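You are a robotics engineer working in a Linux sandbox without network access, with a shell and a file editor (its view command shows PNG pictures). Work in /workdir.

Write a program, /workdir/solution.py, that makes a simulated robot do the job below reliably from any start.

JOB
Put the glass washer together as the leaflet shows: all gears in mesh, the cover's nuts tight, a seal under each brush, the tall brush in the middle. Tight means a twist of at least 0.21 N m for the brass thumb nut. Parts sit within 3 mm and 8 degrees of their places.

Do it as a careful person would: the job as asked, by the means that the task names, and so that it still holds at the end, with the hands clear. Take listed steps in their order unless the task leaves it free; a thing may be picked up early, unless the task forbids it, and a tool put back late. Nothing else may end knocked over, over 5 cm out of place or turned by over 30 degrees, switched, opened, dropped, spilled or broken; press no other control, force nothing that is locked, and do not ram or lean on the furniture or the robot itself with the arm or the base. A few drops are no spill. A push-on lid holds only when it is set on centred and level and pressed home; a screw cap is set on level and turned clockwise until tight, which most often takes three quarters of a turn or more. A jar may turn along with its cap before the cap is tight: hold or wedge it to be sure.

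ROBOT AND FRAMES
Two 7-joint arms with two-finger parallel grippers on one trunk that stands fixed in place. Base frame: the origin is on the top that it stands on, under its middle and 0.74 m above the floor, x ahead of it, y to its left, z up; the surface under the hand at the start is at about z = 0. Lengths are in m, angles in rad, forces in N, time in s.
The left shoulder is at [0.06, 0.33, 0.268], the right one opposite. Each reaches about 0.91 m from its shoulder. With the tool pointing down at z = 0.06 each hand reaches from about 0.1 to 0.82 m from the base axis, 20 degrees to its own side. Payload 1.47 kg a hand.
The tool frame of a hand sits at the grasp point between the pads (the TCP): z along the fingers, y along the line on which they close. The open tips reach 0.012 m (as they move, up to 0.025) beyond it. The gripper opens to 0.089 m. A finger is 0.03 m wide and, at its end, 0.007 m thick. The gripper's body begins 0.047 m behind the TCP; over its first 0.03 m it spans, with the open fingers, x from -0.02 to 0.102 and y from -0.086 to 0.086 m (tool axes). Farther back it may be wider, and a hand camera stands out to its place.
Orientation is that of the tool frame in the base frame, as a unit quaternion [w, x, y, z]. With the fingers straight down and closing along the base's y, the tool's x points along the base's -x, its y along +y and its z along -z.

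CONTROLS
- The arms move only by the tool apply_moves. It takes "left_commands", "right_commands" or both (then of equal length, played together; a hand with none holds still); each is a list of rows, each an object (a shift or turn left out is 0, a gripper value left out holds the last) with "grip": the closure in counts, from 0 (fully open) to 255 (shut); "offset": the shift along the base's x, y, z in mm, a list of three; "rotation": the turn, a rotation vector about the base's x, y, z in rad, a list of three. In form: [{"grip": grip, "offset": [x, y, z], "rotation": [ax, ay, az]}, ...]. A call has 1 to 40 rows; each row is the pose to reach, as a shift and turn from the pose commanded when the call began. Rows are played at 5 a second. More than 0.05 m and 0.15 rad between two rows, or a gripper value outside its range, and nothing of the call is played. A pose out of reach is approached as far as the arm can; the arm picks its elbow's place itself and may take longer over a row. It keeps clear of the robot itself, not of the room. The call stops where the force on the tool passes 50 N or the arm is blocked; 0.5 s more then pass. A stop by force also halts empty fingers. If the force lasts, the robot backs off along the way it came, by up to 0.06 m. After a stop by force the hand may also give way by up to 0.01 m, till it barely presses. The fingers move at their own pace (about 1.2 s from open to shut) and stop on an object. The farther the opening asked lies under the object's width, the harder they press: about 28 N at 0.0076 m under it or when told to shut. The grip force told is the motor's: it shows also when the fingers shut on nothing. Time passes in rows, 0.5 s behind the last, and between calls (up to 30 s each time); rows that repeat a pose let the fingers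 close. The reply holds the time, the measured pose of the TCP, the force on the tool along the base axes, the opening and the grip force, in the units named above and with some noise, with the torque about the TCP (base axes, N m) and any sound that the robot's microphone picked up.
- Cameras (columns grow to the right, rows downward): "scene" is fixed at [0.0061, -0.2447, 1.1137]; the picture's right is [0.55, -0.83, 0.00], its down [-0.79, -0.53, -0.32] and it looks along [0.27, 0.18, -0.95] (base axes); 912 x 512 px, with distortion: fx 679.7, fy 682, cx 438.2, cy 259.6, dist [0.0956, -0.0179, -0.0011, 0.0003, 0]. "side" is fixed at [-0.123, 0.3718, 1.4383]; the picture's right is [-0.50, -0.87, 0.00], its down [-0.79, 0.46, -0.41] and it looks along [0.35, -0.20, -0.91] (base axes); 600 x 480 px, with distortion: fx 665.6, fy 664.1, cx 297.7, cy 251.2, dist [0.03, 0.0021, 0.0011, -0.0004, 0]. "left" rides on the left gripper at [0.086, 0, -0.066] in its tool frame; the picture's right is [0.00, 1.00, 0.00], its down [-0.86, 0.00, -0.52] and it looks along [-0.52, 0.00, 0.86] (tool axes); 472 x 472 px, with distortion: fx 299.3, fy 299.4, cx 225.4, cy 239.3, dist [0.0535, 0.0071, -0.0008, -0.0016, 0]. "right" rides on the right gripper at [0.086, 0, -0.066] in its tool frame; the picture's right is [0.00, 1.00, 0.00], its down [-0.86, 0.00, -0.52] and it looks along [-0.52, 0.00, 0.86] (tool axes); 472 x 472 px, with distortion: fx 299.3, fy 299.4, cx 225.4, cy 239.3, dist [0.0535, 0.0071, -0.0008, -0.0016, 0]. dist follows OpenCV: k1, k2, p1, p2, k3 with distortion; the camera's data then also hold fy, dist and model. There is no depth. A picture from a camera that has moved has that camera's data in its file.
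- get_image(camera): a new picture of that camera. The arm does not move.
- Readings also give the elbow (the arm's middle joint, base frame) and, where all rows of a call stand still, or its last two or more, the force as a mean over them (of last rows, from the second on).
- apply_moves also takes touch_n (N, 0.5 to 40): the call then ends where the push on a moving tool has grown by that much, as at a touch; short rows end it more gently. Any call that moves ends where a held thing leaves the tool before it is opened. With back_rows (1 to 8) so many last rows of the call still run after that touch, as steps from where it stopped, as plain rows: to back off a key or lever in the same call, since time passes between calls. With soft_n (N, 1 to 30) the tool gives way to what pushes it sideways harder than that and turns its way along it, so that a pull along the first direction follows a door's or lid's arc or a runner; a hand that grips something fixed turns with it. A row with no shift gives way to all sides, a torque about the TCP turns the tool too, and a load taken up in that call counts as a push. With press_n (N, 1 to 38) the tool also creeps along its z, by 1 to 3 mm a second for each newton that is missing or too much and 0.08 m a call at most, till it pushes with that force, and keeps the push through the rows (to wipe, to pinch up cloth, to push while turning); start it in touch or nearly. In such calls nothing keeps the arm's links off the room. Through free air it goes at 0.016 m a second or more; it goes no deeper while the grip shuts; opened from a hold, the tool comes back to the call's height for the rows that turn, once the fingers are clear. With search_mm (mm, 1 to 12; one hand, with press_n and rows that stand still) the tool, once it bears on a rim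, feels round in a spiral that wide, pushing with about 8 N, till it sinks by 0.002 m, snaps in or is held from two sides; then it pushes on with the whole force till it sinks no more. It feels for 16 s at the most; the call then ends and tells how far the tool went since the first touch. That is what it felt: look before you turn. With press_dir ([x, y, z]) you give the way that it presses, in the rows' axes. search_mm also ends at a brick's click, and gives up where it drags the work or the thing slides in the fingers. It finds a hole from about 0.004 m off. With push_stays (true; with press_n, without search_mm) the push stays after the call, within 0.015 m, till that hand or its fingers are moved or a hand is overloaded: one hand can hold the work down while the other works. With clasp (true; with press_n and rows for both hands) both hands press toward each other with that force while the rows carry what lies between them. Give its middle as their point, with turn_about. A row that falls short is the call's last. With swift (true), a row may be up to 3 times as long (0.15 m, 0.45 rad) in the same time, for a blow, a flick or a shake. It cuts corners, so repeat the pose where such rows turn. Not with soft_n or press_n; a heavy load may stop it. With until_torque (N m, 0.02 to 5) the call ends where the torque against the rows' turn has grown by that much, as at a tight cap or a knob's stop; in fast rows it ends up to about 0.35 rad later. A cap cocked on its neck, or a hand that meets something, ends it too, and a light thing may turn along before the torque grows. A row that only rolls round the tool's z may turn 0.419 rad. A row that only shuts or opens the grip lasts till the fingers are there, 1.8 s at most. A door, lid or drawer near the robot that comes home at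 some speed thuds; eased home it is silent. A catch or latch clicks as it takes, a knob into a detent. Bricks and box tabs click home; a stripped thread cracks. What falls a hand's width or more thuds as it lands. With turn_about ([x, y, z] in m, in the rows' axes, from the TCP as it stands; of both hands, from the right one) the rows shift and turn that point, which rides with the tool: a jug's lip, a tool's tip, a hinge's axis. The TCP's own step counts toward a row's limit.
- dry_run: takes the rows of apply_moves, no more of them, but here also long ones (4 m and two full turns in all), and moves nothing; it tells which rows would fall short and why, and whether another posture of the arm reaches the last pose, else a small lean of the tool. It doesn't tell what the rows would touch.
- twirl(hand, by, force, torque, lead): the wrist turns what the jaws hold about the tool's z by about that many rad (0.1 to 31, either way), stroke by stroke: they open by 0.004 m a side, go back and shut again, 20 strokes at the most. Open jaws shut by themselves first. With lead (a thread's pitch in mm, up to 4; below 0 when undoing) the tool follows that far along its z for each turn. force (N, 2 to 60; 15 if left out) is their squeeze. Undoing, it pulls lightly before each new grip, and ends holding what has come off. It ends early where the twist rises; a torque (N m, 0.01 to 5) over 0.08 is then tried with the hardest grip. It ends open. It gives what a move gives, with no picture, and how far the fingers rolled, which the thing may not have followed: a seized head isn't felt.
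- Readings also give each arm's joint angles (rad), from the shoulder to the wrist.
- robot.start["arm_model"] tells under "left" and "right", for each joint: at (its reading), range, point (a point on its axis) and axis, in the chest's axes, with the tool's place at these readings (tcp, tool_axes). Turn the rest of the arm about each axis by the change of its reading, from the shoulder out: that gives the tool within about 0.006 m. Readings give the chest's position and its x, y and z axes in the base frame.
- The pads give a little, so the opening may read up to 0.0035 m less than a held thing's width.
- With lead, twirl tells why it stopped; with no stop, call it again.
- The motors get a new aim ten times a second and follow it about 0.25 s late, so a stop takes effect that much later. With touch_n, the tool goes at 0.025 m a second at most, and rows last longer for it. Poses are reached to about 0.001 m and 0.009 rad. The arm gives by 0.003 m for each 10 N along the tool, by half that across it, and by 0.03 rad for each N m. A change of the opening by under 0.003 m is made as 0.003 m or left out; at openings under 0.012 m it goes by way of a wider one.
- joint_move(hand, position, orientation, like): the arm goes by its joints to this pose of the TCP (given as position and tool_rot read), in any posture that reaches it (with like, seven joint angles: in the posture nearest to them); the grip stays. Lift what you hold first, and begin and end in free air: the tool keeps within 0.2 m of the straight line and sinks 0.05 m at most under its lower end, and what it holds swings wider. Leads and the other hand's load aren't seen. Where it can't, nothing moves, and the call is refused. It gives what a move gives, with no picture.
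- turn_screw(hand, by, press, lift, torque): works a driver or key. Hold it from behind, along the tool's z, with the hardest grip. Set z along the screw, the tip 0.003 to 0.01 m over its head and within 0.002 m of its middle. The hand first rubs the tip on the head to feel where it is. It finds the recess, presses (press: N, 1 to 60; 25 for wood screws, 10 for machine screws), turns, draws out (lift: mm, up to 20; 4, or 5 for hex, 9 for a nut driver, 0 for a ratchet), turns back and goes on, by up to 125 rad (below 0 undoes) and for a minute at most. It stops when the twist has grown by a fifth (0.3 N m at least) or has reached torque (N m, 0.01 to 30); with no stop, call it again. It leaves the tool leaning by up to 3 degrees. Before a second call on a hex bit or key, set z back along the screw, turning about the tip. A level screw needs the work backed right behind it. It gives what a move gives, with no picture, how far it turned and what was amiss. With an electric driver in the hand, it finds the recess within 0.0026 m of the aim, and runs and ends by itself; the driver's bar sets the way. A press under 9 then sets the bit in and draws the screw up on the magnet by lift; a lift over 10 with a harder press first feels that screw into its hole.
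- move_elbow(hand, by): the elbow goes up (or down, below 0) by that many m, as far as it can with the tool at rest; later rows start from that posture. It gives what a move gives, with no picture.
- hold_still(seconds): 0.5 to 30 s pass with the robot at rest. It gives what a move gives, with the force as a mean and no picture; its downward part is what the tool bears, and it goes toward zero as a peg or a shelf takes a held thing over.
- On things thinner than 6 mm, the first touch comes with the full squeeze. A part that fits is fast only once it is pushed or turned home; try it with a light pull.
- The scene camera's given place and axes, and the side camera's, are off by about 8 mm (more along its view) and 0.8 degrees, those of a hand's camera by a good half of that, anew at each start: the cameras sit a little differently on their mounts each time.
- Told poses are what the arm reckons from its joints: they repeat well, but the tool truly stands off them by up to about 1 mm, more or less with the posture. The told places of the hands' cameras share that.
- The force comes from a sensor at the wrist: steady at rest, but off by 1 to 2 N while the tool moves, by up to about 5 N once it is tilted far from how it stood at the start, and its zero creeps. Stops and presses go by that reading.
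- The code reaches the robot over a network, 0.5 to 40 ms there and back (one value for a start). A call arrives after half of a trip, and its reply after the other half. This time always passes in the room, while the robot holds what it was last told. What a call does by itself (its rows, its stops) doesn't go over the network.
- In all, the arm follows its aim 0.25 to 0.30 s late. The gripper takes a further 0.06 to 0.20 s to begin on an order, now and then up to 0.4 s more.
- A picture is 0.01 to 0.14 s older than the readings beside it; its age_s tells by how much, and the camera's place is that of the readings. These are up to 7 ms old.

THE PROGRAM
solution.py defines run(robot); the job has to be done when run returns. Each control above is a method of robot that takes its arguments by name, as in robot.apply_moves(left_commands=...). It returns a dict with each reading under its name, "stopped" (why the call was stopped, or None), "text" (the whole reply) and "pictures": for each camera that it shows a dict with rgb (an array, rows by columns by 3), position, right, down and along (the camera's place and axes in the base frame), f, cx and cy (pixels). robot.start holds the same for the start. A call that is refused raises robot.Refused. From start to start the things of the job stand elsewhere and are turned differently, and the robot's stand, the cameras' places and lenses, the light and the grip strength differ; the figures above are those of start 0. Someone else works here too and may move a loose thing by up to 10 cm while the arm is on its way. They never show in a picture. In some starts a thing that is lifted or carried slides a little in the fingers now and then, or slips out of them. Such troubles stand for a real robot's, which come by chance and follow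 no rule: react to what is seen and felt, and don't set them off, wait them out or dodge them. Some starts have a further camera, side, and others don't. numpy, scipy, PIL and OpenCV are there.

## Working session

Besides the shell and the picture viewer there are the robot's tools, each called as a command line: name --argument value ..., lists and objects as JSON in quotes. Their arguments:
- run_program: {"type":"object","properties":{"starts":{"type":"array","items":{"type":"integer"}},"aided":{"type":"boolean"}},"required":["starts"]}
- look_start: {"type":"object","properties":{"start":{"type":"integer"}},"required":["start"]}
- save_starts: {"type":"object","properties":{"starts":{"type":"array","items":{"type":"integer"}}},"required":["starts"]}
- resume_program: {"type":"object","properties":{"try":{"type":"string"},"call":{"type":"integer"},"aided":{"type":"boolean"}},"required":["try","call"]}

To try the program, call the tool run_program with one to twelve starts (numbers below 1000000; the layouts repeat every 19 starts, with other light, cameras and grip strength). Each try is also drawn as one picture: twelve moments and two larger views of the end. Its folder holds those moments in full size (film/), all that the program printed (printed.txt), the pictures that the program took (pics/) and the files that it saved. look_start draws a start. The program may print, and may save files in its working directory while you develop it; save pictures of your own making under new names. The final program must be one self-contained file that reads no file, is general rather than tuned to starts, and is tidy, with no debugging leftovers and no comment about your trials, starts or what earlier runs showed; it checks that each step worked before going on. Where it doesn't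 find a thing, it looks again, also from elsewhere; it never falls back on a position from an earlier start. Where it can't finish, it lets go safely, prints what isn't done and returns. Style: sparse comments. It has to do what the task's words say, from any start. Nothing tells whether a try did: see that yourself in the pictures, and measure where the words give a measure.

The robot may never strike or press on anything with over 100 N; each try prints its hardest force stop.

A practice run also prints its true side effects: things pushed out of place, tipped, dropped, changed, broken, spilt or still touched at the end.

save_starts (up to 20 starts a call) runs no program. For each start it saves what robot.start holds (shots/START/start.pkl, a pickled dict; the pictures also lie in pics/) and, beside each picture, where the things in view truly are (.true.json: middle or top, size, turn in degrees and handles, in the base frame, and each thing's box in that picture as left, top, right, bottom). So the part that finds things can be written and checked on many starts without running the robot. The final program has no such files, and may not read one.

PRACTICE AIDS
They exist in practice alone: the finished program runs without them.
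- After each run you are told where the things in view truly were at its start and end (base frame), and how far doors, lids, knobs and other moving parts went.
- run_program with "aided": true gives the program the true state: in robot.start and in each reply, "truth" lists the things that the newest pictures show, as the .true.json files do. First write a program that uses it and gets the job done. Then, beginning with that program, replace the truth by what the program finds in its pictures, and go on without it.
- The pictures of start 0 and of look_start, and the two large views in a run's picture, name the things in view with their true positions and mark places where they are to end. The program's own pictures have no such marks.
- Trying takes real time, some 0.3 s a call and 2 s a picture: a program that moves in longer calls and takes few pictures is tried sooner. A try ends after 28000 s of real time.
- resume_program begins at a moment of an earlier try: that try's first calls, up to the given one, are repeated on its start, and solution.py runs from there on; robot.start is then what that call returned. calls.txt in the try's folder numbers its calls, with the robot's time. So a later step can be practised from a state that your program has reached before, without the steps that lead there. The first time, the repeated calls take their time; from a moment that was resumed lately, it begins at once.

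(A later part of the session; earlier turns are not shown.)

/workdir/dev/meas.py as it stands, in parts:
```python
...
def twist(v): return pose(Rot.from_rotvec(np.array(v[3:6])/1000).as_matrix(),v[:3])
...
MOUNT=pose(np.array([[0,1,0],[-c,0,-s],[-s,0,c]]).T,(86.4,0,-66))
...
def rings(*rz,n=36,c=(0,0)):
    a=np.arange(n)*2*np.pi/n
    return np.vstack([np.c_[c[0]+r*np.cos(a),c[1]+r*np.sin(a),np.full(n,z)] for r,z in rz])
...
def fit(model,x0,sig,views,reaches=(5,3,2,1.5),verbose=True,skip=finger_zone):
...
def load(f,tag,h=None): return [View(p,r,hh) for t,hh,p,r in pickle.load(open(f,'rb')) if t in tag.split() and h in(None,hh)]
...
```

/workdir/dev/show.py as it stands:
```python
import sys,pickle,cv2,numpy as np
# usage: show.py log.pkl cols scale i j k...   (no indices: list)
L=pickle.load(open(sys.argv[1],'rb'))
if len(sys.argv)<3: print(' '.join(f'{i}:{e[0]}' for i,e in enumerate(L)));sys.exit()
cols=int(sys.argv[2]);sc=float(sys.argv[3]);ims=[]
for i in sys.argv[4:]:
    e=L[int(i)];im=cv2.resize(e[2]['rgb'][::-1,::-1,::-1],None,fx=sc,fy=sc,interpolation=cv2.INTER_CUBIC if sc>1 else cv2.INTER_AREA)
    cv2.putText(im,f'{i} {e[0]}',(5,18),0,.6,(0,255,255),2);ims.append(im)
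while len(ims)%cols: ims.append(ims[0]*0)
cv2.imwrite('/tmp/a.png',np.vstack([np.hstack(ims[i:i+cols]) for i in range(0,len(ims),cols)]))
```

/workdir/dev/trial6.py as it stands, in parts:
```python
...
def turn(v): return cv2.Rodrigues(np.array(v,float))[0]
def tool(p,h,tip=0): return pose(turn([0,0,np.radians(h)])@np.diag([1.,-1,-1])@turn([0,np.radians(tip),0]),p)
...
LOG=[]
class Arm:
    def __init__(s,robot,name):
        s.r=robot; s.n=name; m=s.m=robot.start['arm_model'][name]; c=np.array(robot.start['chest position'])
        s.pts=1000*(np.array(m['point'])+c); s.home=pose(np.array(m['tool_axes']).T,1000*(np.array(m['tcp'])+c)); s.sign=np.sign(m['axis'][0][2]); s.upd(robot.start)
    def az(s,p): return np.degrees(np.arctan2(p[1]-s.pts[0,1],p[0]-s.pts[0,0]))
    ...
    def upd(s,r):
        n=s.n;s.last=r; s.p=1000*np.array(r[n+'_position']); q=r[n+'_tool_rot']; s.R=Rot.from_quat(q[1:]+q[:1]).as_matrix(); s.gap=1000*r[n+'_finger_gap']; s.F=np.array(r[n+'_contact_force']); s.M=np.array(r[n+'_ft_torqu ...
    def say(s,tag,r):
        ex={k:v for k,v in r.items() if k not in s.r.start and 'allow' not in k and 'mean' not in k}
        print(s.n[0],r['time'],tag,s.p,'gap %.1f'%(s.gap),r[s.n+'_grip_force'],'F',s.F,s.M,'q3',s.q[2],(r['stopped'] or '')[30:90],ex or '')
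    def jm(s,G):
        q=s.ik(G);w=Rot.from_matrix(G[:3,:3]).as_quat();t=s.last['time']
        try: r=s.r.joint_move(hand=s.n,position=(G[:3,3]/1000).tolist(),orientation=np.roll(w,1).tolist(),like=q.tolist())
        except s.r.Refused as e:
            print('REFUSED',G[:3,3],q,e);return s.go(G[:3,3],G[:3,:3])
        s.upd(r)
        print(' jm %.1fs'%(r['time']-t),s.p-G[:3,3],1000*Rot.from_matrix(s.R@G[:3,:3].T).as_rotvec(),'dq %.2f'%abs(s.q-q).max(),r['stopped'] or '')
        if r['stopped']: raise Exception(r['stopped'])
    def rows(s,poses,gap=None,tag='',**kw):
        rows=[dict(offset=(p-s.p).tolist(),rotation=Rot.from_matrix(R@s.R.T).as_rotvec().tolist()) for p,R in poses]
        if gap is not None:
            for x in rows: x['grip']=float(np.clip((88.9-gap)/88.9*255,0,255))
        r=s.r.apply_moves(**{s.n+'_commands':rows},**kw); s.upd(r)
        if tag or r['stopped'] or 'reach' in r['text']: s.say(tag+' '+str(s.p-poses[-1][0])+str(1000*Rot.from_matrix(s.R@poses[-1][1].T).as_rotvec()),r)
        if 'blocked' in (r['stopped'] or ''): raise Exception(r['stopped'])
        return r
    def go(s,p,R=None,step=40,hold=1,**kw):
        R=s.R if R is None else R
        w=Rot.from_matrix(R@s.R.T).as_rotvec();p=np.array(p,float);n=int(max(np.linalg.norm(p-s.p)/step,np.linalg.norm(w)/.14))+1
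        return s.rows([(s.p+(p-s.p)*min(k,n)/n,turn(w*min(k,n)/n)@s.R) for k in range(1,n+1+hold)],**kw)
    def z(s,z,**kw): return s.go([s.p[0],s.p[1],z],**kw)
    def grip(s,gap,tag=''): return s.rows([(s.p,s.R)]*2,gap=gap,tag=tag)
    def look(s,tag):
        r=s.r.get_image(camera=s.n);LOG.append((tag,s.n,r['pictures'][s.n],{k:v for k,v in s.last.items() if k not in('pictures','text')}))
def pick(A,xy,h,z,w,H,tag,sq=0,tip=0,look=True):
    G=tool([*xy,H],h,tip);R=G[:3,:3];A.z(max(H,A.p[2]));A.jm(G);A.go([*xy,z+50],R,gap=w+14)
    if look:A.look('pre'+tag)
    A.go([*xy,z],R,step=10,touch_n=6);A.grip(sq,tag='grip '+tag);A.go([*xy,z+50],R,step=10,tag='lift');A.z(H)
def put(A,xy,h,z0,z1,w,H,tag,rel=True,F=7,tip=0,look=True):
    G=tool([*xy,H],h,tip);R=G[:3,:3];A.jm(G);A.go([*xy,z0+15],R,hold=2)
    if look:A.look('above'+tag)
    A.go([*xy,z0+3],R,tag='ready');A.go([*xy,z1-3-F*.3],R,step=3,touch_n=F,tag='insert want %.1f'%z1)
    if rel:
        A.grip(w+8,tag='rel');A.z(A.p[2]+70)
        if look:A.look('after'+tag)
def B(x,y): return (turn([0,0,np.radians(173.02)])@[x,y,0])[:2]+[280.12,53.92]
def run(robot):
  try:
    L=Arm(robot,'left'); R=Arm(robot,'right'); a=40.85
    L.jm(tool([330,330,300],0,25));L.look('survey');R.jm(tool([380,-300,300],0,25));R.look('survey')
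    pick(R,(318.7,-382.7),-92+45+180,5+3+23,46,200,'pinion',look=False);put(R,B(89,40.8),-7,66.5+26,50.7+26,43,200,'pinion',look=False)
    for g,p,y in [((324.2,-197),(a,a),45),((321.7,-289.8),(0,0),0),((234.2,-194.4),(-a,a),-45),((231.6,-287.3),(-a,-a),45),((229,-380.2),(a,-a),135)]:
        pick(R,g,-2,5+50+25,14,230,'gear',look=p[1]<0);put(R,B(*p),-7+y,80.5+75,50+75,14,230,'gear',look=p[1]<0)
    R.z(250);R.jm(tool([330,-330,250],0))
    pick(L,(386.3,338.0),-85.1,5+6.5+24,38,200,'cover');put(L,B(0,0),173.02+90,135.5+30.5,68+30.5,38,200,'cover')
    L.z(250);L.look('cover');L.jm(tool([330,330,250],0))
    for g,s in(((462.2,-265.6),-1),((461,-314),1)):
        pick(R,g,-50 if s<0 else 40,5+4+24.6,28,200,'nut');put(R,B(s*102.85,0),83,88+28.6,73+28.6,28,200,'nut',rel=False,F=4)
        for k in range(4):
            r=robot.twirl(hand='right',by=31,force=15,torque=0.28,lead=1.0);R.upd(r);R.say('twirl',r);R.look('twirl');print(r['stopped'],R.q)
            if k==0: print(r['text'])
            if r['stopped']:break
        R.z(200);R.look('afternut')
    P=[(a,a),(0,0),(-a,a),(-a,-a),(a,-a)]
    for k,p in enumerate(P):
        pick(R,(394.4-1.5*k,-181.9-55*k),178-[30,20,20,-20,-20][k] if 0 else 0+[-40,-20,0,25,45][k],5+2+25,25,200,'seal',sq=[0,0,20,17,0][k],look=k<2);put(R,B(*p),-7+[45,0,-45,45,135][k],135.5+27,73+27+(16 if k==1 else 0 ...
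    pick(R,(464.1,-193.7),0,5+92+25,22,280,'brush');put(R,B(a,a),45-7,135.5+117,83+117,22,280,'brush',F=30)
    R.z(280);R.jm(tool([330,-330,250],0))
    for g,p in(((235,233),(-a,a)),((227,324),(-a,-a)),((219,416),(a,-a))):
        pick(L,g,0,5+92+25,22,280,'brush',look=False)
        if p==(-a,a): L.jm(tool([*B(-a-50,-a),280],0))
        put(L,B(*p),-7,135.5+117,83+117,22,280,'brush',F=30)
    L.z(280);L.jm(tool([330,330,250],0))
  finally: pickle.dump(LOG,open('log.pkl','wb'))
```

View /tmp/a.png

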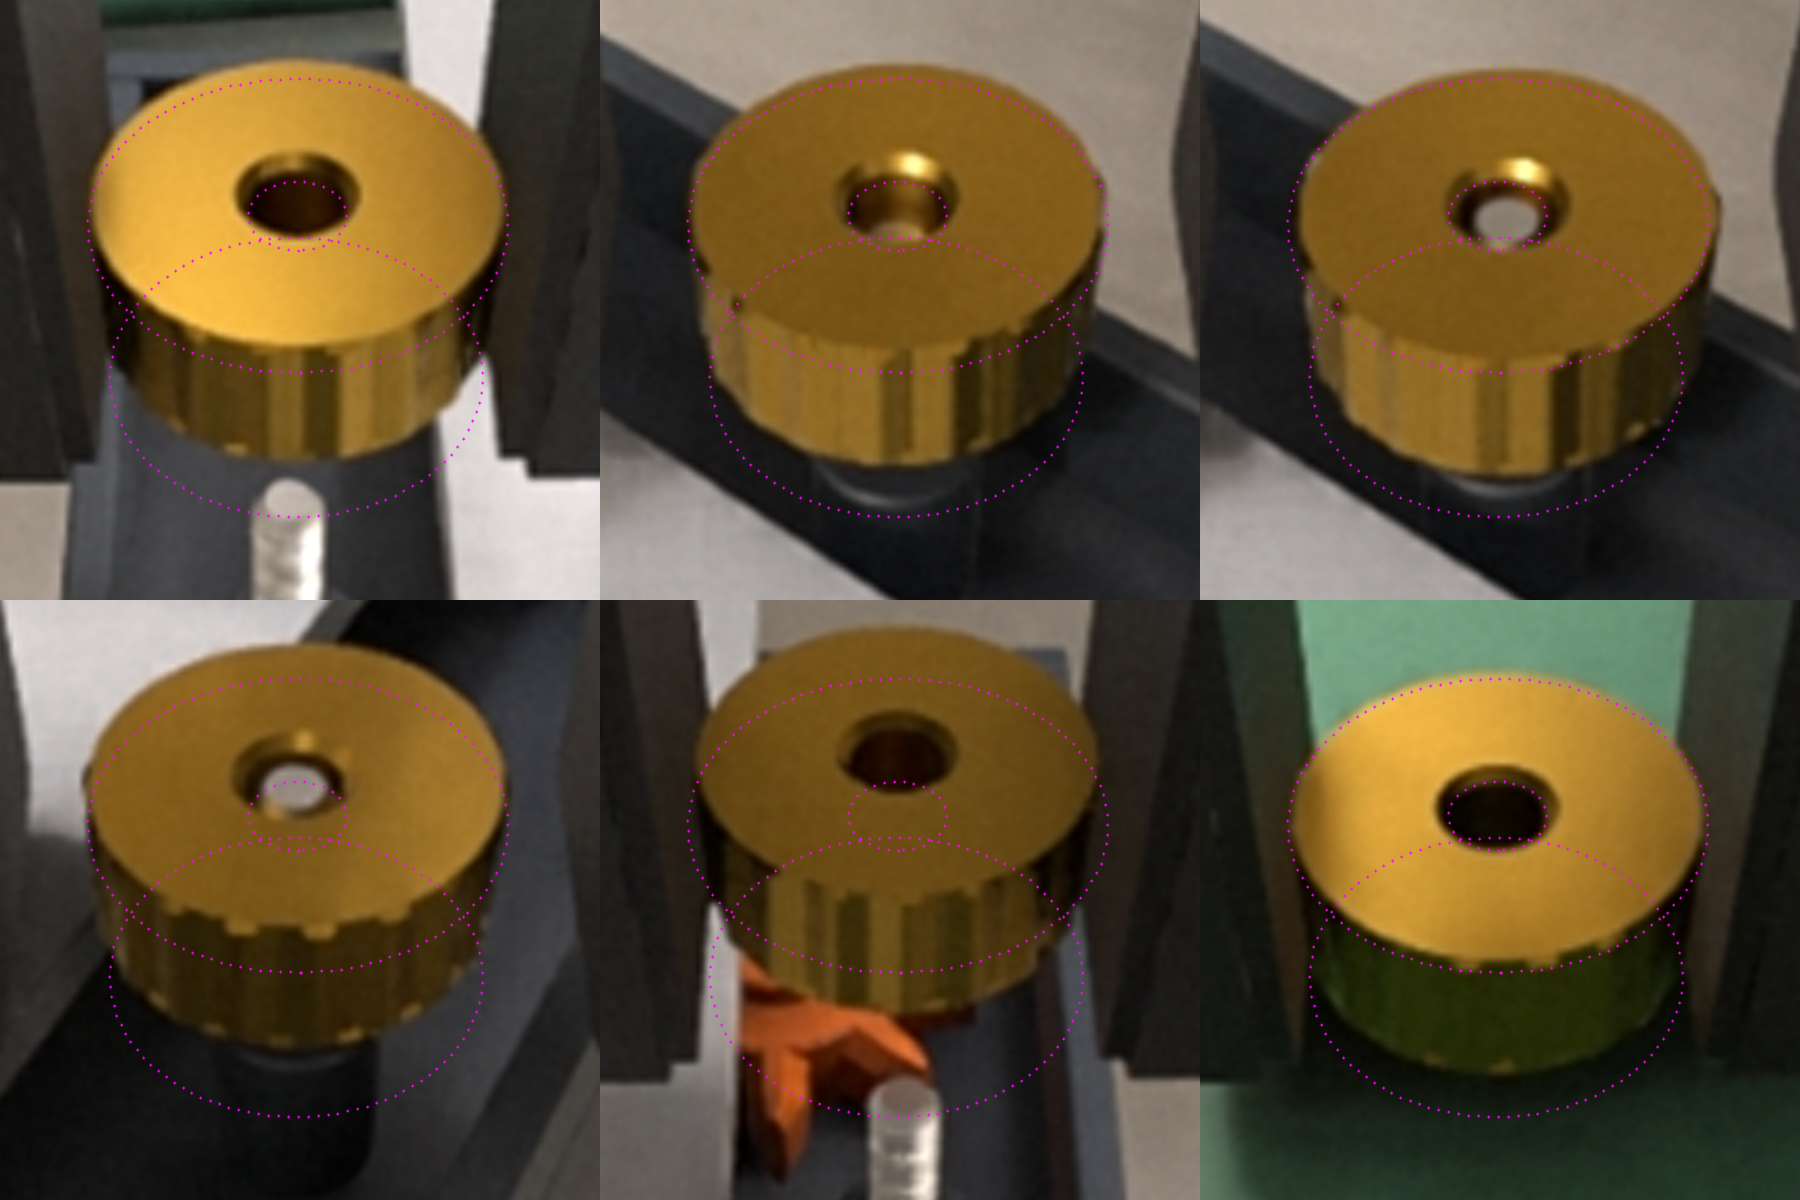

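```bash
cd /workdir && cat > /tmp/s.py <<'E'
import sys;sys.path.insert(0,'dev')
from meas import *
M=twist([1.6,1.26,13.1,-9.6,3.3,6.86])
V=load('runs/006_start0/log.pkl','abovenut twirl')[:4]+load('runs/005_start0/log.pkl','gripnut')
for v in V:
    m=lambda x:[(v.tool@MOUNT@M,[(rings((x[3],x[2]),(x[3],x[2]-x[4]),c=x[:2]),'any'),(rings((x[5],x[2]),c=x[:2]),'dark'),(rings((x[3],x[2]),c=x[:2]),'bright')])]
    p=v.tool[:3,3];print(p,fit(m,[p[0],p[1],p[2]-13,13.7,12,4.2],[3,3,3,.05,1,1],[v],reaches=(5,3,2,1.5,1.5),skip=noskip))
E
python3 /tmp/s.py
python3 - <<'E'
import pickle
s=pickle.load(open('/workdir/shots/0/start.pkl','rb'))
t=open('/workdir/dev/trial6.py').read()
t=t[:t.index('def run(')].replace("robot.start['arm_model']","MODEL").replace("print(s.n[0],r['time']","print('%d'%(time.time()-T0),s.n[0],r['time']").replace("and 'mean' not in k","and 'mean' not in k and 'stopped' not in k")
t+='import time\nT0=time.time()\nMODEL='+repr(s['arm_model'])+'''
def roll(A,a,step,dz=0,hold=0,**kw):
    n=int(np.ceil(abs(a)/step));return A.rows([(A.p+[0,0,dz*min(k,n)/n],A.R@turn([0,0,a*min(k,n)/n])) for k in range(1,n+1+hold)],**kw)
def run(robot):
  try:
    print('arm_model' in robot.start)
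    L=Arm(robot,'left'); R=Arm(robot,'right'); a=40.85
    put(L,B(0,0),-7,135.5+30.5,68+30.5,38,200,'cover')
    L.z(250);L.jm(tool([330,330,250],0))
    for g,s in(((462,-265.3),-1),((460.5,-321.4),1)):
        pick(R,g,-10 if s<0 else 10,5+4+24.6,28,200,'nut');xy=B(s*102.85,0);h=R.az(xy)+80
        if s>0:
            G=tool([*xy,200],h);R.jm(G);R.z(122)
            for d in(3,2.2,1.5,.8):
                p=xy+G[:2,0]*d;R.go([*p,119],G[:3,:3]);R.go([*p,100],G[:3,:3],step=3,touch_n=5,tag='peck %.1f'%d);z=R.p[2];R.z(121)
                if z<112:break
            R.go([*xy,119],G[:3,:3]);R.go([*xy,100],G[:3,:3],step=3,touch_n=5,tag='on')
        else: put(R,xy,h,88+28.6,73+28.6,28,200,'nut',rel=False,F=4)
        for k in range(14):
            r=roll(R,3,.25,-.6,until_torque=.07,tag='roll')
            if r['stopped']:break
            R.rows([(R.p,R.R)],gap=36);R.jm(tool([*xy,R.p[2]],h)) if s<0 else roll(R,-3,.4,tag='back');R.rows([(R.p,R.R)],gap=26)
        if s<0:
            R.look('seated')
            r=robot.twirl(hand='right',by=2,force=15,torque=0.3,lead=1.0);R.upd(r);R.say('twirl',r)
            R.grip(0,tag='shut')
            for k in range(4): roll(R,.02,.02,hold=1,tag='check')
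        else:
            R.grip(0,tag='shut')
            for k in range(12): roll(R,.04 if k<8 else .15,.05,hold=1,tag='more')
        R.grip(38);R.z(200);R.look('afternut')
    P=[(a,a),(0,0),(-a,a)]
    for k,p in enumerate(P):
        pick(R,(394.4-1.5*k,-181.9-55*k),[-40,-20,0,25,45][k],5+2+25,25,200,'seal',sq=[22,20,18][k],look=False)
        G=tool([*B(*p),200],-7+[45,0,-45][k]);R.jm(G);R.go([*B(*p),168],G[:3,:3]);R.look('aboveseal')
        for z in(160,156,152,146): R.go([*B(*p),z],G[:3,:3],step=3,tag='seal')
        R.look('started');R.grip(33);R.z(176);R.grip(17,tag='fork');R.go([*B(*p),140],G[:3,:3],step=4,touch_n=30,tag='push',hold=0);R.go([*B(*p),95],G[:3,:3],step=4,touch_n=25,tag='push');R.look('pushed');R.grip(30);R.z(200);R.look('afterseal')
    pick(R,(464.1,-193.7),0,5+92+25,22,280,'brush',look=False)
    G=tool([*B(a,a),280],38);R.jm(G);R.go([*B(a,a),256],G[:3,:3])
    for z in(248,230,215,208,204,201,198): R.go([*B(a,a),z],G[:3,:3],step=5,tag='brush')
  finally: pickle.dump(LOG,open('log.pkl','wb'))
'''
open('/workdir/solution.py','w').write(t)
E
```

```text
n [349] mad [0.23]
[381.9  40.6 131.2] [381.78  39.53 118.15  13.7   11.11   4.12]
n [259] mad [0.28]
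[382.8  41.1 104.6] [383.42  41.82  91.22  13.7   11.22   4.16]
n [269] mad [0.28]
[383.2  42.5 101.5] [383.04  41.81  88.82  13.7   11.24   4.14]
n [290] mad [0.34]
[382.7  41.1  99.8] [382.1   42.1   88.26  13.7   11.23   2.74]
n [350] mad [0.24]
[ 462.7 -265.3   34.7] [ 462.37 -264.71   20.79   13.7    11.23    4.11]
```

resume_program --try "006_start0" --call 98

```text
start 0: the program ran to its end; ended at 622 s after 273 calls; force stops 0; side effects: gw brush3 is still touched; picture: runs/007_start0/film.png
truly, at the start (base frame, m): glass washer base middle [0.28, 0.054, 0.044], turned 173.0 degrees; gear cover middle [0.386, 0.338, 0.016], turned -85.0 degrees; orange drive pinion middle [0.319, -0.383, 0.013], turned -92.0 degrees; white brush gear middle [0.234, -0.194, 0.048], turned -92.0 degrees; shaft seal middle [0.394, -0.182, 0.01], turned -92.0 degrees; short brush middle [0.219, 0.416, 0.06], turned -85.0 degrees; white brush gear middle [0.232, -0.287, 0.048], turned -92.0 degrees; shaft seal middle [0.393, -0.237, 0.01], turned -92.0 degrees; short brush middle [0.227, 0.324, 0.06], turned -85.0 degrees; white brush gear middle [0.229, -0.38, 0.048], turned -92.0 degrees; shaft seal middle [0.392, -0.292, 0.01], turned -92.0 degrees; short brush middle [0.235, 0.233, 0.06], turned -85.0 degrees; white brush gear middle [0.324, -0.197, 0.048], turned -92.0 degrees; shaft seal middle [0.39, -0.347, 0.01], turned -92.0 degrees; short brush middle [0.464, -0.194, 0.06], turned -92.0 degrees; white brush gear middle [0.322, -0.29, 0.048], turned -92.0 degrees
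truly, at the end (base frame, m): glass washer base middle [0.28, 0.054, 0.044], turned 173.0 degrees; gear cover middle [0.28, 0.054, 0.079], turned -7.0 degrees; orange drive pinion middle [0.187, 0.024, 0.058], turned 129.0 degrees; white brush gear middle [0.316, 0.008, 0.093], turned -141.0 degrees; shaft seal middle [0.235, 0.019, 0.078], turned -15.0 degrees; short brush middle [0.219, 0.416, 0.06], turned -85.0 degrees; white brush gear middle [0.326, 0.09, 0.093], turned -52.0 degrees; shaft seal middle [0.281, 0.055, 0.094], turned -76.0 degrees; short brush middle [0.227, 0.324, 0.06], turned -85.0 degrees; white brush gear middle [0.245, 0.099, 0.093], turned 38.0 degrees; shaft seal middle [0.317, 0.009, 0.078], turned -143.0 degrees; short brush middle [0.235, 0.233, 0.06], turned -85.0 degrees; white brush gear middle [0.235, 0.018, 0.093], turned -51.0 degrees; shaft seal middle [0.39, -0.347, 0.01], turned -92.0 degrees; short brush middle [0.235, 0.019, 0.138], turned -53.0 degrees; white brush gear middle [0.281, 0.054, 0.093], turned -96.0 degrees
. ][-6.  0.  2.] [ 391.6 -292.6   82. ] gap 19.4 4.9 F [-0.5 -0.3 -0.3] [ 0.02 -0.07 -0.01] q3 0.007  
 jm 2.7s [-0.1   0.59 -0.2 ] [ 0.88  1.8  -3.62] dq 0.00 
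981 r 580.0 seal [0.4  0.29 0.  ][ 4.47  0.04 -3.62] [316.1   8.7 160. ] gap 19.4 5.0 F [-0.3  0.   0.2] [-0.01 -0.05  0.  ] q3 0.003  
991 r 581.6 seal [0.5  0.69 2.2 ][ 0.88  1.8  -3.62] [316.2   9.1 158.2] gap 24.8 18.8 F [ 0.4 -0.2  3.2] [-0.02 -0.04  0.01] q3 0.005  
1000 r 583.0 seal [0.5  0.79 5.9 ][-2.67 -0.92  5.32] [316.2   9.2 157.9] gap 24.8 19.5 F [-2.5 -1.9 13.8] [-0.13  0.06 -0.02] q3 0.007  
1012 r 584.5 seal [0.6  0.79 0.7 ][ 5.39 -2.63  0.85] [316.3   9.2 146.7] gap 24.8 19.3 F [-3.3 -3.4 15.4] [-0.07  0.03 -0.01] q3 0.009  
1021 r 588.9 fork [-0.3 -0.1 -0.6][0. 0. 0.] [314.6   7.1 167.1] gap 17.3 0.0 F [-0.2  0.  -0.2] [-0.01 -0.02 -0.01] q3 0.012  
1031 r 591.4 push [ 0.4   0.39 10.1 ][0.88 1.8  0.85] [316.1   8.8 150.1] gap 18.0 4.5 F [-5.3 -6.9 18.9] [-0.25  0.11 -0.01] q3 0.016  
1064 r 594.8 push [ 1.3   0.79 13.2 ][0.88 1.8  0.85] [317.    9.2 108.2] gap 16.6 0.3 F [1.4 0.4 2.4] [ 0.01  0.01 -0.01] q3 0.024 : the force on the tool changed by as much as was asked; the 
 jm 2.5s [0.2 0.4 0. ] [-4.  0.  4.] dq 0.06 
1084 r 606.7 grip brush [0. 0. 0.][0. 0. 0.] [ 464.4 -193.8  122.3] gap 22.0 27.8 F [-0.3 -0.3  0.2] [ 0.   -0.04 -0.01] q3 -0.049  
1087 r 608.4 lift [-0.2  0.2  0.1][ 6.  4. -4.] [ 463.9 -193.5  172.1] gap 22.0 28.0 F [-0.4  0.1 -0.7] [-0.04 -0.07 -0.01] q3 -0.047  
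 jm 2.3s [0.89 0.06 0.2 ] [-1.24 -2.54 -1.39] dq 0.05 
1102 r 615.0 brush [-0.21  0.16  0.1 ][1.24 2.54 1.15] [234.4  18.5 248.1] gap 22.0 28.1 F [-0.1 -0.6  0.4] [-0.02 -0.12 -0.02] q3 0.047  
1112 r 616.6 brush [-0.31 -0.14 -0.1 ][ 3.19 -3.13  0.5 ] [234.3  18.2 229.9] gap 22.0 28.0 F [-0.1 -0.2 -0.5] [-0.03 -0.03 -0.01] q3 0.052  
1119 r 617.9 brush [-0.11 -0.24  0.1 ][-0.   0.   0.5] [234.5  18.1 215.1] gap 22.0 28.1 F [-0.2 -0.1 -0.7] [ 0.   -0.05 -0.02] q3 0.054  
1125 r 619.1 brush [0.19 0.26 0.2 ][0.  0.  0.5] [234.8  18.6 208.2] gap 22.0 28.1 F [-0.4 -0.4 -0.3] [ 0.02 -0.05 -0.01] q3 0.056  
1129 r 620.0 brush [-0.21  0.26 -0.4 ][0.  0.  0.5] [234.4  18.6 203.6] gap 22.0 27.8 F [ 0.2  0.1 -0.6] [-0.03  0.02 -0.01] q3 0.056  
1131 r 621.0 brush [0.09 0.06 0.3 ][0.  0.  0.5] [234.7  18.4 201.3] gap 22.0 28.1 F [-0.4 -0.1 -0.5] [ 0.01 -0.07 -0.01] q3 0.058  
1137 r 622.0 brush [0.19 0.26 2.2 ][-1.89 -0.65  0.5 ] [234.8  18.6 200.2] gap 22.0 27.8 F [-1.2 -1.2  3.6] [-0.16 -0.02 -0.02] q3 0.058
```

```bash
cd /workdir; cp solution.py dev/trial7.py; sed -E "s/the force on the tool changed by as much as was asked; the/TOUCH/; s/\[[^]]*\]\[[^]]*\]//" runs/007_start0/printed.txt | grep -v -e " rel " -e " lift " -e "^ jm" | cut -c1-200 | head -100; python3 dev/show.py runs/007_start0/log.pkl
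```

```text
True
230 l 171.0 ready  [280.4  54.  168.9] gap 38.2 28.1 F [-0.1  0.1 -1.8] [ 0.   -0.03  0.01] q3 0.044  
244 l 177.0 insert want 98.5  [280.2  54.   98.3] gap 38.2 27.6 F [-0.2 -0.2 -2.2] [ 0.02 -0.02  0.  ] q3 0.052  TOUCH  
257 r 189.5   [ 463.1 -265.5   67.5] gap 41.8 0.1 F [ 0.1 -0.1  0.2] [ 0.01  0.01 -0.01] q3 0.024  TOUCH  
260 r 191.2 grip nut  [ 463.1 -265.7   67.5] gap 0.0 20.3 F [-0.1  0.   0.1] [-0.02 -0.02  0.  ] q3 0.023  
270 r 198.8 ready  [381.8  42.3 119.6] gap 0.0 19.9 F [ 0.  -0.1  0. ] [0.   0.   0.01] q3 0.075  
275 r 200.3 insert want 101.6  [382.5  41.4 112.1] gap 0.0 19.7 F [-0.6  0.   0.7] [-0.03 -0.08  0.  ] q3 0.077  TOUCH  
289 r 203.3 roll  [382.4  41.8 112.1] gap 0.0 19.9 F [ 0.4 -0.9  2.6] [ 0.04 -0.03 -0.01] q3 -0.188  
302 r 212.8 roll  [382.5  41.4 111.5] gap 25.9 0.1 F [0.  0.1 0.3] [-0.02 -0.01  0.01] q3 -0.265  
310 r 222.4 roll  [382.5  41.3 111. ] gap 25.9 0.1 F [-0.2 -0.2  0. ] [ 0.01 -0.05 -0.01] q3 -0.265  
318 r 231.5 roll  [383.   40.6 110.6] gap 25.9 0.1 F [-0.5  0.   0.3] [-0.02 -0.06  0.  ] q3 -0.269  
326 r 240.9 roll  [382.4  41.2 110.1] gap 25.9 0.1 F [-0.2 -0.2 -0.1] [ 0.01 -0.03  0.  ] q3 -0.281  
334 r 249.9 roll  [382.3  41.4 109.7] gap 25.9 0.0 F [ 0.2 -0.3 -0.3] [0.02 0.02 0.  ] q3 -0.293  
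342 r 259.2 roll  [382.9  41.6 109.2] gap 25.9 0.1 F [ 0.1 -0.1  0. ] [-0.01  0.01  0.01] q3 -0.3  
350 r 268.5 roll  [382.5  41.4 108.5] gap 25.9 0.1 F [-0.2  0.   0.1] [-0.01 -0.03  0.  ] q3 -0.293  
358 r 277.6 roll  [382.6  41.2 108.4] gap 25.9 0.0 F [ 0.1 -0.4 -0.2] [0.04 0.02 0.01] q3 -0.298  
366 r 286.9 roll  [383.2  40.9 107.6] gap 25.9 0.0 F [-0.1  0.2 -0.1] [-0.05 -0.02  0.01] q3 -0.297  
374 r 296.0 roll  [382.4  41.3 107.1] gap 25.9 0.0 F [ 0.3 -0.4  0.3] [0.05 0.03 0.01] q3 -0.309  
382 r 305.2 roll  [382.1  40.9 106.5] gap 25.9 0.1 F [ 0.2 -0.1 -0.2] [0.   0.03 0.01] q3 -0.293  
391 r 314.5 roll  [382.7  41.2 106.1] gap 25.9 0.2 F [ 0.  -0.5  0.1] [ 0.06 -0.02  0.  ] q3 -0.297  
399 r 323.6 roll  [382.9  41.4 105. ] gap 25.9 0.0 F [-0.1 -0.2 -0.1] [ 0.   -0.01  0.  ] q3 -0.291  
448 r 338.2 twirl [382.5  41.6 105.6] gap 13.0 0.1 F [ 0.1 -0.4 -0.1] [0.05 0.01 0.  ] q3 0.045  {'fingers rolled': 2.007, 'strokes': 2}
455 r 339.8 shut  [382.5  41.6 105.6] gap 5.8 27.7 F [ 0.1 -0.2  0.1] [0.01 0.04 0.  ] q3 0.045  
463 r 340.7 check  [382.5  41.6 105.6] gap 5.8 27.1 F [ 0.  -0.1 -0.1] [-0.01  0.   -0.01] q3 0.044  
469 r 341.7 check  [382.5  41.6 105.6] gap 5.8 27.1 F [ 0.  -0.1  0.1] [ 0.01 -0.01  0.01] q3 0.042  
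476 r 342.6 check  [382.5  41.6 105.6] gap 5.8 27.2 F [ 0.2 -0.4  0.2] [0.03 0.01 0.01] q3 0.04  
483 r 343.6 check  [382.5  41.6 105.6] gap 5.8 27.1 F [ 0.  -0.2  0.1] [ 0.   -0.01  0.04] q3 0.038  
496 r 351.9   [ 468.5 -318.4   94.4] gap 42.1 0.0 F [0.1 0.4 0.7] [-0.08 -0.02  0.  ] q3 0.005  TOUCH  
498 r 353.6 grip nut  [ 468.6 -318.7   94.7] gap 0.0 18.2 F [ 0.  -0.2 -0.2] [ 0.02 -0.01  0.01] q3 0.005  
514 r 362.0 peck 3.0  [175.8  68.  112.3] gap 0.0 18.4 F [-0.2 -0.3  0.9] [ 0.   -0.03  0.  ] q3 0.065  TOUCH  
523 r 365.5 peck 2.2  [176.1  67.6 112.4] gap 0.0 18.5 F [-0.3 -0.3  0.2] [ 0.04 -0.05  0.  ] q3 0.068  TOUCH  
533 r 368.9 peck 1.5  [176.5  67.6 112.5] gap 0.0 19.2 F [-0.2  0.1  0.5] [-0.05  0.    0.  ] q3 0.072  TOUCH  
542 r 372.2 peck 0.8  [177.5  66.8 112.2] gap 0.0 21.5 F [ 0.1 -0.2  1.1] [0. 0. 0.] q3 0.075  TOUCH  
550 r 375.7 on  [178.4  66.9 112.4] gap 0.0 21.9 F [-0.3 -0.7  1. ] [ 0.03 -0.02  0.  ] q3 0.079  TOUCH  
563 r 378.6 roll  [178.3  66.7 112.4] gap 0.0 18.8 F [-0.2 -1.   2.5] [-0.02  0.04  0.  ] q3 0.159  
568 r 382.1 back  [178.2  67.2 112.5] gap 36.0 0.1 F [0.  0.6 0.2] [-0.09 -0.02  0.  ] q3 0.215  
571 r 386.0 roll  [177.7  66.9 110.8] gap 25.9 0.0 F [ 0.  -0.2  0.1] [ 0.02  0.   -0.01] q3 0.272  
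574 r 389.4 back  [178.5  66.9 110.5] gap 36.0 0.0 F [0.1 0.  0. ] [-0.01  0.02 -0.01] q3 0.312  
577 r 393.6 roll  [178.7  66.7 110.1] gap 25.9 0.2 F [ 0.1 -0.3 -0.1] [0.03 0.01 0.  ] q3 0.36  
580 r 396.8 back  [178.4  66.9 110.5] gap 36.0 0.0 F [-0.2 -0.3 -0.1] [ 0.03 -0.03  0.  ] q3 0.393  
583 r 400.9 roll  [178.3  67.  110. ] gap 25.9 0.0 F [ 0.1 -0.2 -0.1] [ 0.03  0.   -0.01] q3 0.431  
586 r 404.2 back  [178.8  66.2 109.7] gap 36.0 0.1 F [-0.2 -0.5 -0.2] [ 0.06 -0.04  0.  ] q3 0.449  
590 r 408.5 roll  [178.9  66.5 109.4] gap 25.9 0.0 F [ 0.  -0.2 -0.3] [ 0.02 -0.01 -0.01] q3 0.482  
592 r 411.8 back  [178.8  67.1 109.2] gap 36.0 0.0 F [-0.3 -0.2 -0.5] [ 0.02 -0.06 -0.01] q3 0.496  
596 r 415.9 roll  [178.1  66.3 108.4] gap 25.9 0.0 F [ 0.  -0.2 -0.6] [0.01 0.   0.  ] q3 0.515  
598 r 419.2 back  [178.8  66.6 108.8] gap 36.0 0.0 F [-0.1  0.  -0.1] [-0.01 -0.01 -0.01] q3 0.531  
602 r 423.5 roll  [178.2  66.2 107.7] gap 25.9 0.0 F [-0.2  0.1 -0.1] [-0.01 -0.04  0.  ] q3 0.546  
605 r 427.1 back  [177.8  66.7 107.4] gap 36.0 0.1 F [ 0.3 -0.4 -0.1] [ 0.05  0.04 -0.01] q3 0.562  
609 r 431.2 roll  [178.3  66.5 107.4] gap 25.9 0.0 F [ 0.1 -0.1 -0.4] [ 0.    0.   -0.01] q3 0.569  
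611 r 434.7 back  [178.4  66.8 107.3] gap 36.0 0.1 F [-0.1 -0.4 -0.4] [ 0.05 -0.02  0.  ] q3 0.592  
615 r 438.8 roll  [178.5  66.7 106.9] gap 25.9 0.1 F [ 0.  -0.3  0. ] [ 0.03 -0.01  0.  ] q3 0.586  
617 r 442.2 back  [178.4  66.4 107. ] gap 36.0 0.1 F [ 0.4 -0.7 -0.5] [0.07 0.05 0.  ] q3 0.613  
621 r 446.2 roll  [178.3  66.7 106.4] gap 25.9 0.2 F [ 0.  -0.4 -0.1] [0.04 0.   0.  ] q3 0.588  
624 r 449.3 back  [178.4  66.9 106. ] gap 36.0 0.1 F [ 0.  -0.7 -0.2] [ 0.08 -0.02 -0.01] q3 0.62  
627 r 453.3 roll  [178.4  66.7 105.8] gap 25.9 0.0 F [-0.1  0.1 -0.4] [-0.01 -0.03 -0.01] q3 0.6  
629 r 456.6 back  [178.   67.2 106. ] gap 36.0 0.1 F [ 0.  -0.4  0. ] [ 0.05 -0.01  0.  ] q3 0.632  
632 r 460.7 roll  [178.5  66.2 105.1] gap 25.9 0.1 F [ 0.2 -0.6  0.2] [0.06 0.03 0.  ] q3 0.613  
635 r 464.0 back  [178.4  66.2 104.6] gap 36.0 0.0 F [-0.2  0.  -0.1] [-0.01 -0.03 -0.01] q3 0.637  
638 r 468.1 roll  [178.4  66.8 104.6] gap 25.9 0.0 F [-0.2 -0.1 -0.1] [-0.01 -0.03  0.  ] q3 0.627  
641 r 471.2 back  [178.6  67.  104.4] gap 36.0 0.0 F [ 0.1 -0.2  0. ] [ 0.01  0.02 -0.01] q3 0.649  
644 r 475.2 roll  [178.4  66.3 103.7] gap 25.9 0.0 F [-0.1 -0.3  0. ] [ 0.01 -0.01  0.  ] q3 0.625  
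647 r 478.4 back  [178.3  66.5 104.4] gap 36.0 0.1 F [-0.4 -0.4 -0.1] [ 0.03 -0.05 -0.01] q3 0.658  
657 r 481.1 shut  [178.   66.1 104. ] gap 5.8 26.6 F [-0.8 -2.4 -0.2] [-0.01  0.03  0.  ] q3 0.658  
664 r 482.1 more  [178.1  66.2 104. ] gap 5.8 27.5 F [-1.9 -2.9  0.7] [-0.11  0.02  0.06] q3 0.658  
670 r 483.0 more  [178.   66.1 103.9] gap 5.8 27.0 F [-1.3 -4.8  1.1] [-0.13 -0.02  0.06] q3 0.656  
677 r 484.0 more  [177.9  66.1 103.9] gap 5.8 27.3 F [-1.5 -5.   1.6] [-0.14 -0.02  0.04] q3 0.658  
683 r 484.9 more  [177.9  66.1 103.9] gap 5.8 27.1 F [-1.4 -5.2  1.5] [-0.09  0.06  0.03] q3 0.656  
689 r 485.9 more  [177.9  66.  103.9] gap 5.8 27.2 F [-1.5 -5.   1.4] [-0.12  0.02  0.02] q3 0.656  
696 r 486.8 more  [177.9  65.9 103.9] gap 5.8 27.6 F [-1.3 -4.6  1.4] [-0.2   0.06  0.03] q3 0.656  
704 r 487.8 more  [177.9  66.  103.9] gap 5.8 27.7 F [-1.7 -4.8  1.1] [-0.15  0.    0.01] q3 0.654  
711 r 488.8 more  [177.7  66.  103.9] gap 5.8 27.3 F [-1.6 -4.7  1.5] [-0.15  0.01  0.02] q3 0.656  
722 r 490.1 more  [177.6  65.9 103.9] gap 5.8 27.1 F [-1.4 -4.5  1.2] [-0.21  0.07  0.04] q3 0.654  
731 r 491.5 more  [177.5  66.  103.9] gap 5.8 27.2 F [-1.6 -4.6  1.4] [-0.1   0.03  0.05] q3 0.653  
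741 r 492.8 more  [177.5  65.9 104. ] gap 5.8 27.6 F [-2.3 -2.8  0.7] [-0.13  0.11  0.02] q3 0.653  
749 r 494.2 more  [177.3  66.1 103.9] gap 5.8 27.2 F [-2.2 -2.8  0.9] [-0.09  0.18  0.03] q3 0.651  
765 r 506.1 grip seal  [ 394.5 -181.6   32.4] gap 22.7 1.8 F [-0.5 -0.2  0.5] [ 0.   -0.04 -0.01] q3 0.044  
777 r 513.4 seal  [234.9  18.7 159.8] gap 22.7 1.7 F [ 0.1  0.1 -0.1] [-0.03  0.   -0.01] q3 0.042  
784 r 514.6 seal  [234.7  19.  158.5] gap 24.8 6.4 F [ 0.2 -0.7  3.9] [ 0.01 -0.05 -0.01] q3 0.044  
795 r 515.9 seal  [235.2  19.1 155. ] gap 24.8 8.9 F [-1.  -0.8  8.9] [-0.01  0.   -0.01] q3 0.045  
806 r 517.5 seal  [235.2  19.3 147. ] gap 24.8 7.6 F [ 1.  -0.5 10. ] [0.01 0.01 0.01] q3 0.047  
815 r 521.2 fork  [234.   16.1 170. ] gap 17.3 0.0 F [-0.4  0.  -0.5] [-0.01 -0.06 -0.01] q3 0.049  
824 r 523.3 push  [234.1  18.2 160.3] gap 17.3 0.7 F [-0.4 -0.4  1.4] [ 0.02 -0.07 -0.01] q3 0.058  TOUCH  
859 r 527.4 push  [233.8  18.5 108.2] gap 16.9 0.1 F [-0.8 -1.1  2.9] [-0.06 -0.01 -0.01] q3 0.073 : TOUCH 
875 r 539.6 grip seal  [ 393.7 -237.1   32. ] gap 20.9 1.9 F [-0.3  0.   0.6] [-0.03 -0.04 -0.01] q3 0.003  
891 r 548.4 seal  [279.6  54.1 160. ] gap 20.9 2.5 F [ 0.  -0.4 -0.2] [ 0.04 -0.01 -0.01] q3 0.075  
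896 r 549.5 seal  [281.4  54.6 157.1] gap 22.3 4.5 F [-0.5 -0.1  2.4] [-0.02  0.   -0.01] q3 0.075  
903 r 550.7 seal  [281.2  54.4 154.8] gap 23.0 9.8 F [ 0.7 -0.4  5.9] [-0.02 -0.04 -0.01] q3 0.075  
913 r 552.1 seal  [281.   54.3 147.8] gap 23.0 10.4 F [ 0.9 -0.9  9.3] [-0.08 -0.08  0.  ] q3 0.077  
921 r 556.0 fork  [278.5  52.9 170.6] gap 16.9 0.1 F [-0.6  0.   0. ] [-0.01 -0.09 -0.01] q3 0.08  
929 r 558.1 push  [279.3  54.3 146.3] gap 17.6 2.7 F [-4.5 -5.1 12.7] [-0.16  0.06 -0.01] q3 0.087  
949 r 560.6 push  [280.1  54.4 124.1] gap 16.6 0.1 F [-0.5 -0.7  2.5] [ 0.06 -0.03  0.01] q3 0.094 : TOUCH 
965 r 571.8 grip seal  [ 391.  -291.6   32.5] gap 19.4 5.1 F [-0.6  0.   1.7] [ 0.    0.   -0.01] q3 0.003  
981 r 580.0 seal  [316.1   8.7 160. ] gap 19.4 5.0 F [-0.3  0.   0.2] [-0.01 -0.05  0.  ] q3 0.003  
991 r 581.6 seal  [316.2   9.1 158.2] gap 24.8 18.8 F [ 0.4 -0.2  3.2] [-0.02 -0.04  0.01] q3 0.005  
1000 r 583.0 seal  [316.2   9.2 157.9] gap 24.8 19.5 F [-2.5 -1.9 13.8] [-0.13  0.06 -0.02] q3 0.007  
1012 r 584.5 seal  [316.3   9.2 146.7] gap 24.8 19.3 F [-3.3 -3.4 15.4] [-0.07  0.03 -0.01] q3 0.009  
1021 r 588.9 fork  [314.6   7.1 167.1] gap 17.3 0.0 F [-0.2  0.  -0.2] [-0.01 -0.02 -0.01] q3 0.012  
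1031 r 591.4 push  [316.1   8.8 150.1] gap 18.0 4.5 F [-5.3 -6.9 18.9] [-0.25  0.11 -0.01] q3 0.016  
1064 r 594.8 push  [317.    9.2 108.2] gap 16.6 0.3 F [1.4 0.4 2.4] [ 0.01  0.01 -0.01] q3 0.024 : TOUCH 
1084 r 606.7 grip brush  [ 464.4 -193.8  122.3] gap 22.0 27.8 F [-0.3 -0.3  0.2] [ 0.   -0.04 -0.01] q3 -0.049  
0:abovecover 1:aftercover 2:prenut 3:abovenut 4:seated 5:afternut 6:prenut 7:afternut 8:aboveseal 9:started 10:pushed 11:afterseal 12:aboveseal 13:started 14:pushed 15:afterseal 16:aboveseal 17:started 18:pushed 19:afterseal
```

```bash
cd /workdir
python3 - <<'E'
t=open('/workdir/dev/trial6.py').read()
t=t[:t.index('def pick(')].replace("        print(' jm","        if abs(s.q-q).max()>.3 or r['stopped']: print(G[:3,3],' jm")
t+='''
def run(robot):
  try:
    L=Arm(robot,'left'); R=Arm(robot,'right'); tr=robot.start['truth']
    if isinstance(tr,dict): tr=tr['things']
    P=lambda n:[1000*np.array(t['centre'][:2]) for t in tr if n in t['name']]
    b=(P('base')+[np.array([300,30])])[0]
    u=lambda a:np.array([np.cos(np.radians(a)),np.sin(np.radians(a))])
    for A in(L,R):
        for az,r,gap in((0,290,89),(-32,240,0),(40,270,0)):
            az*=A.sign;A.jm(tool([*(A.pts[0,:2]+r*u(az)),300],az,25))
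            if abs(A.gap-gap)>5:A.rows([(A.p,A.R)],gap=gap)
            A.look('survey')
        if A is L: A.jm(tool([330,330,250],0))
    for A in(R,L):
        az=A.az(b)
        for k,(d,tip,gap) in enumerate(((135,0,30),(45,25,50),(-45,25,70),(-135,0,89))):
            h=az+d;A.jm(tool([*(b-u(h)*(25 if tip else 10)),215],h,tip));A.rows([(A.p,A.R)],gap=gap);A.look('base')
        c=P('brush gear' if A is R else 'short brush')
        c=[p for p in c if p[1]*A.sign<0]
        if c:
            p=min(c,key=lambda p:p[0]);r=np.linalg.norm(p-A.pts[0,:2]);tip=-15 if r<200 else 0
            A.jm(tool([*p,230],A.az(p),tip));A.go([*p,150 if A is R else 190],gap=40,hold=2,tag='near %d'%r);A.look('near')
        c=P('seal' if A is R else 'cover')
        if c:
            p=np.mean(c,0)+(40*(A is R),-40*(A is R));A.z(230);A.jm(tool([*p,215],0));A.look('far')
        A.jm(tool([330,-330*A.sign,250],0))
    if abs(b[0]-280)+abs(b[1]-54)<2:
        R.jm(tool([350,-100,170],90));L.jm(tool([350,130,230],90,-25))
        for g in(40,89,15):R.grip(g);L.look('body');R.look('self')
        R.jm(tool([350,-100,170],0));L.look('body');R.look('self')
  finally: pickle.dump(LOG,open('log.pkl','wb'))
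'''
open('/workdir/solution.py','w').write(t)
E
```

```text
(no output)
```

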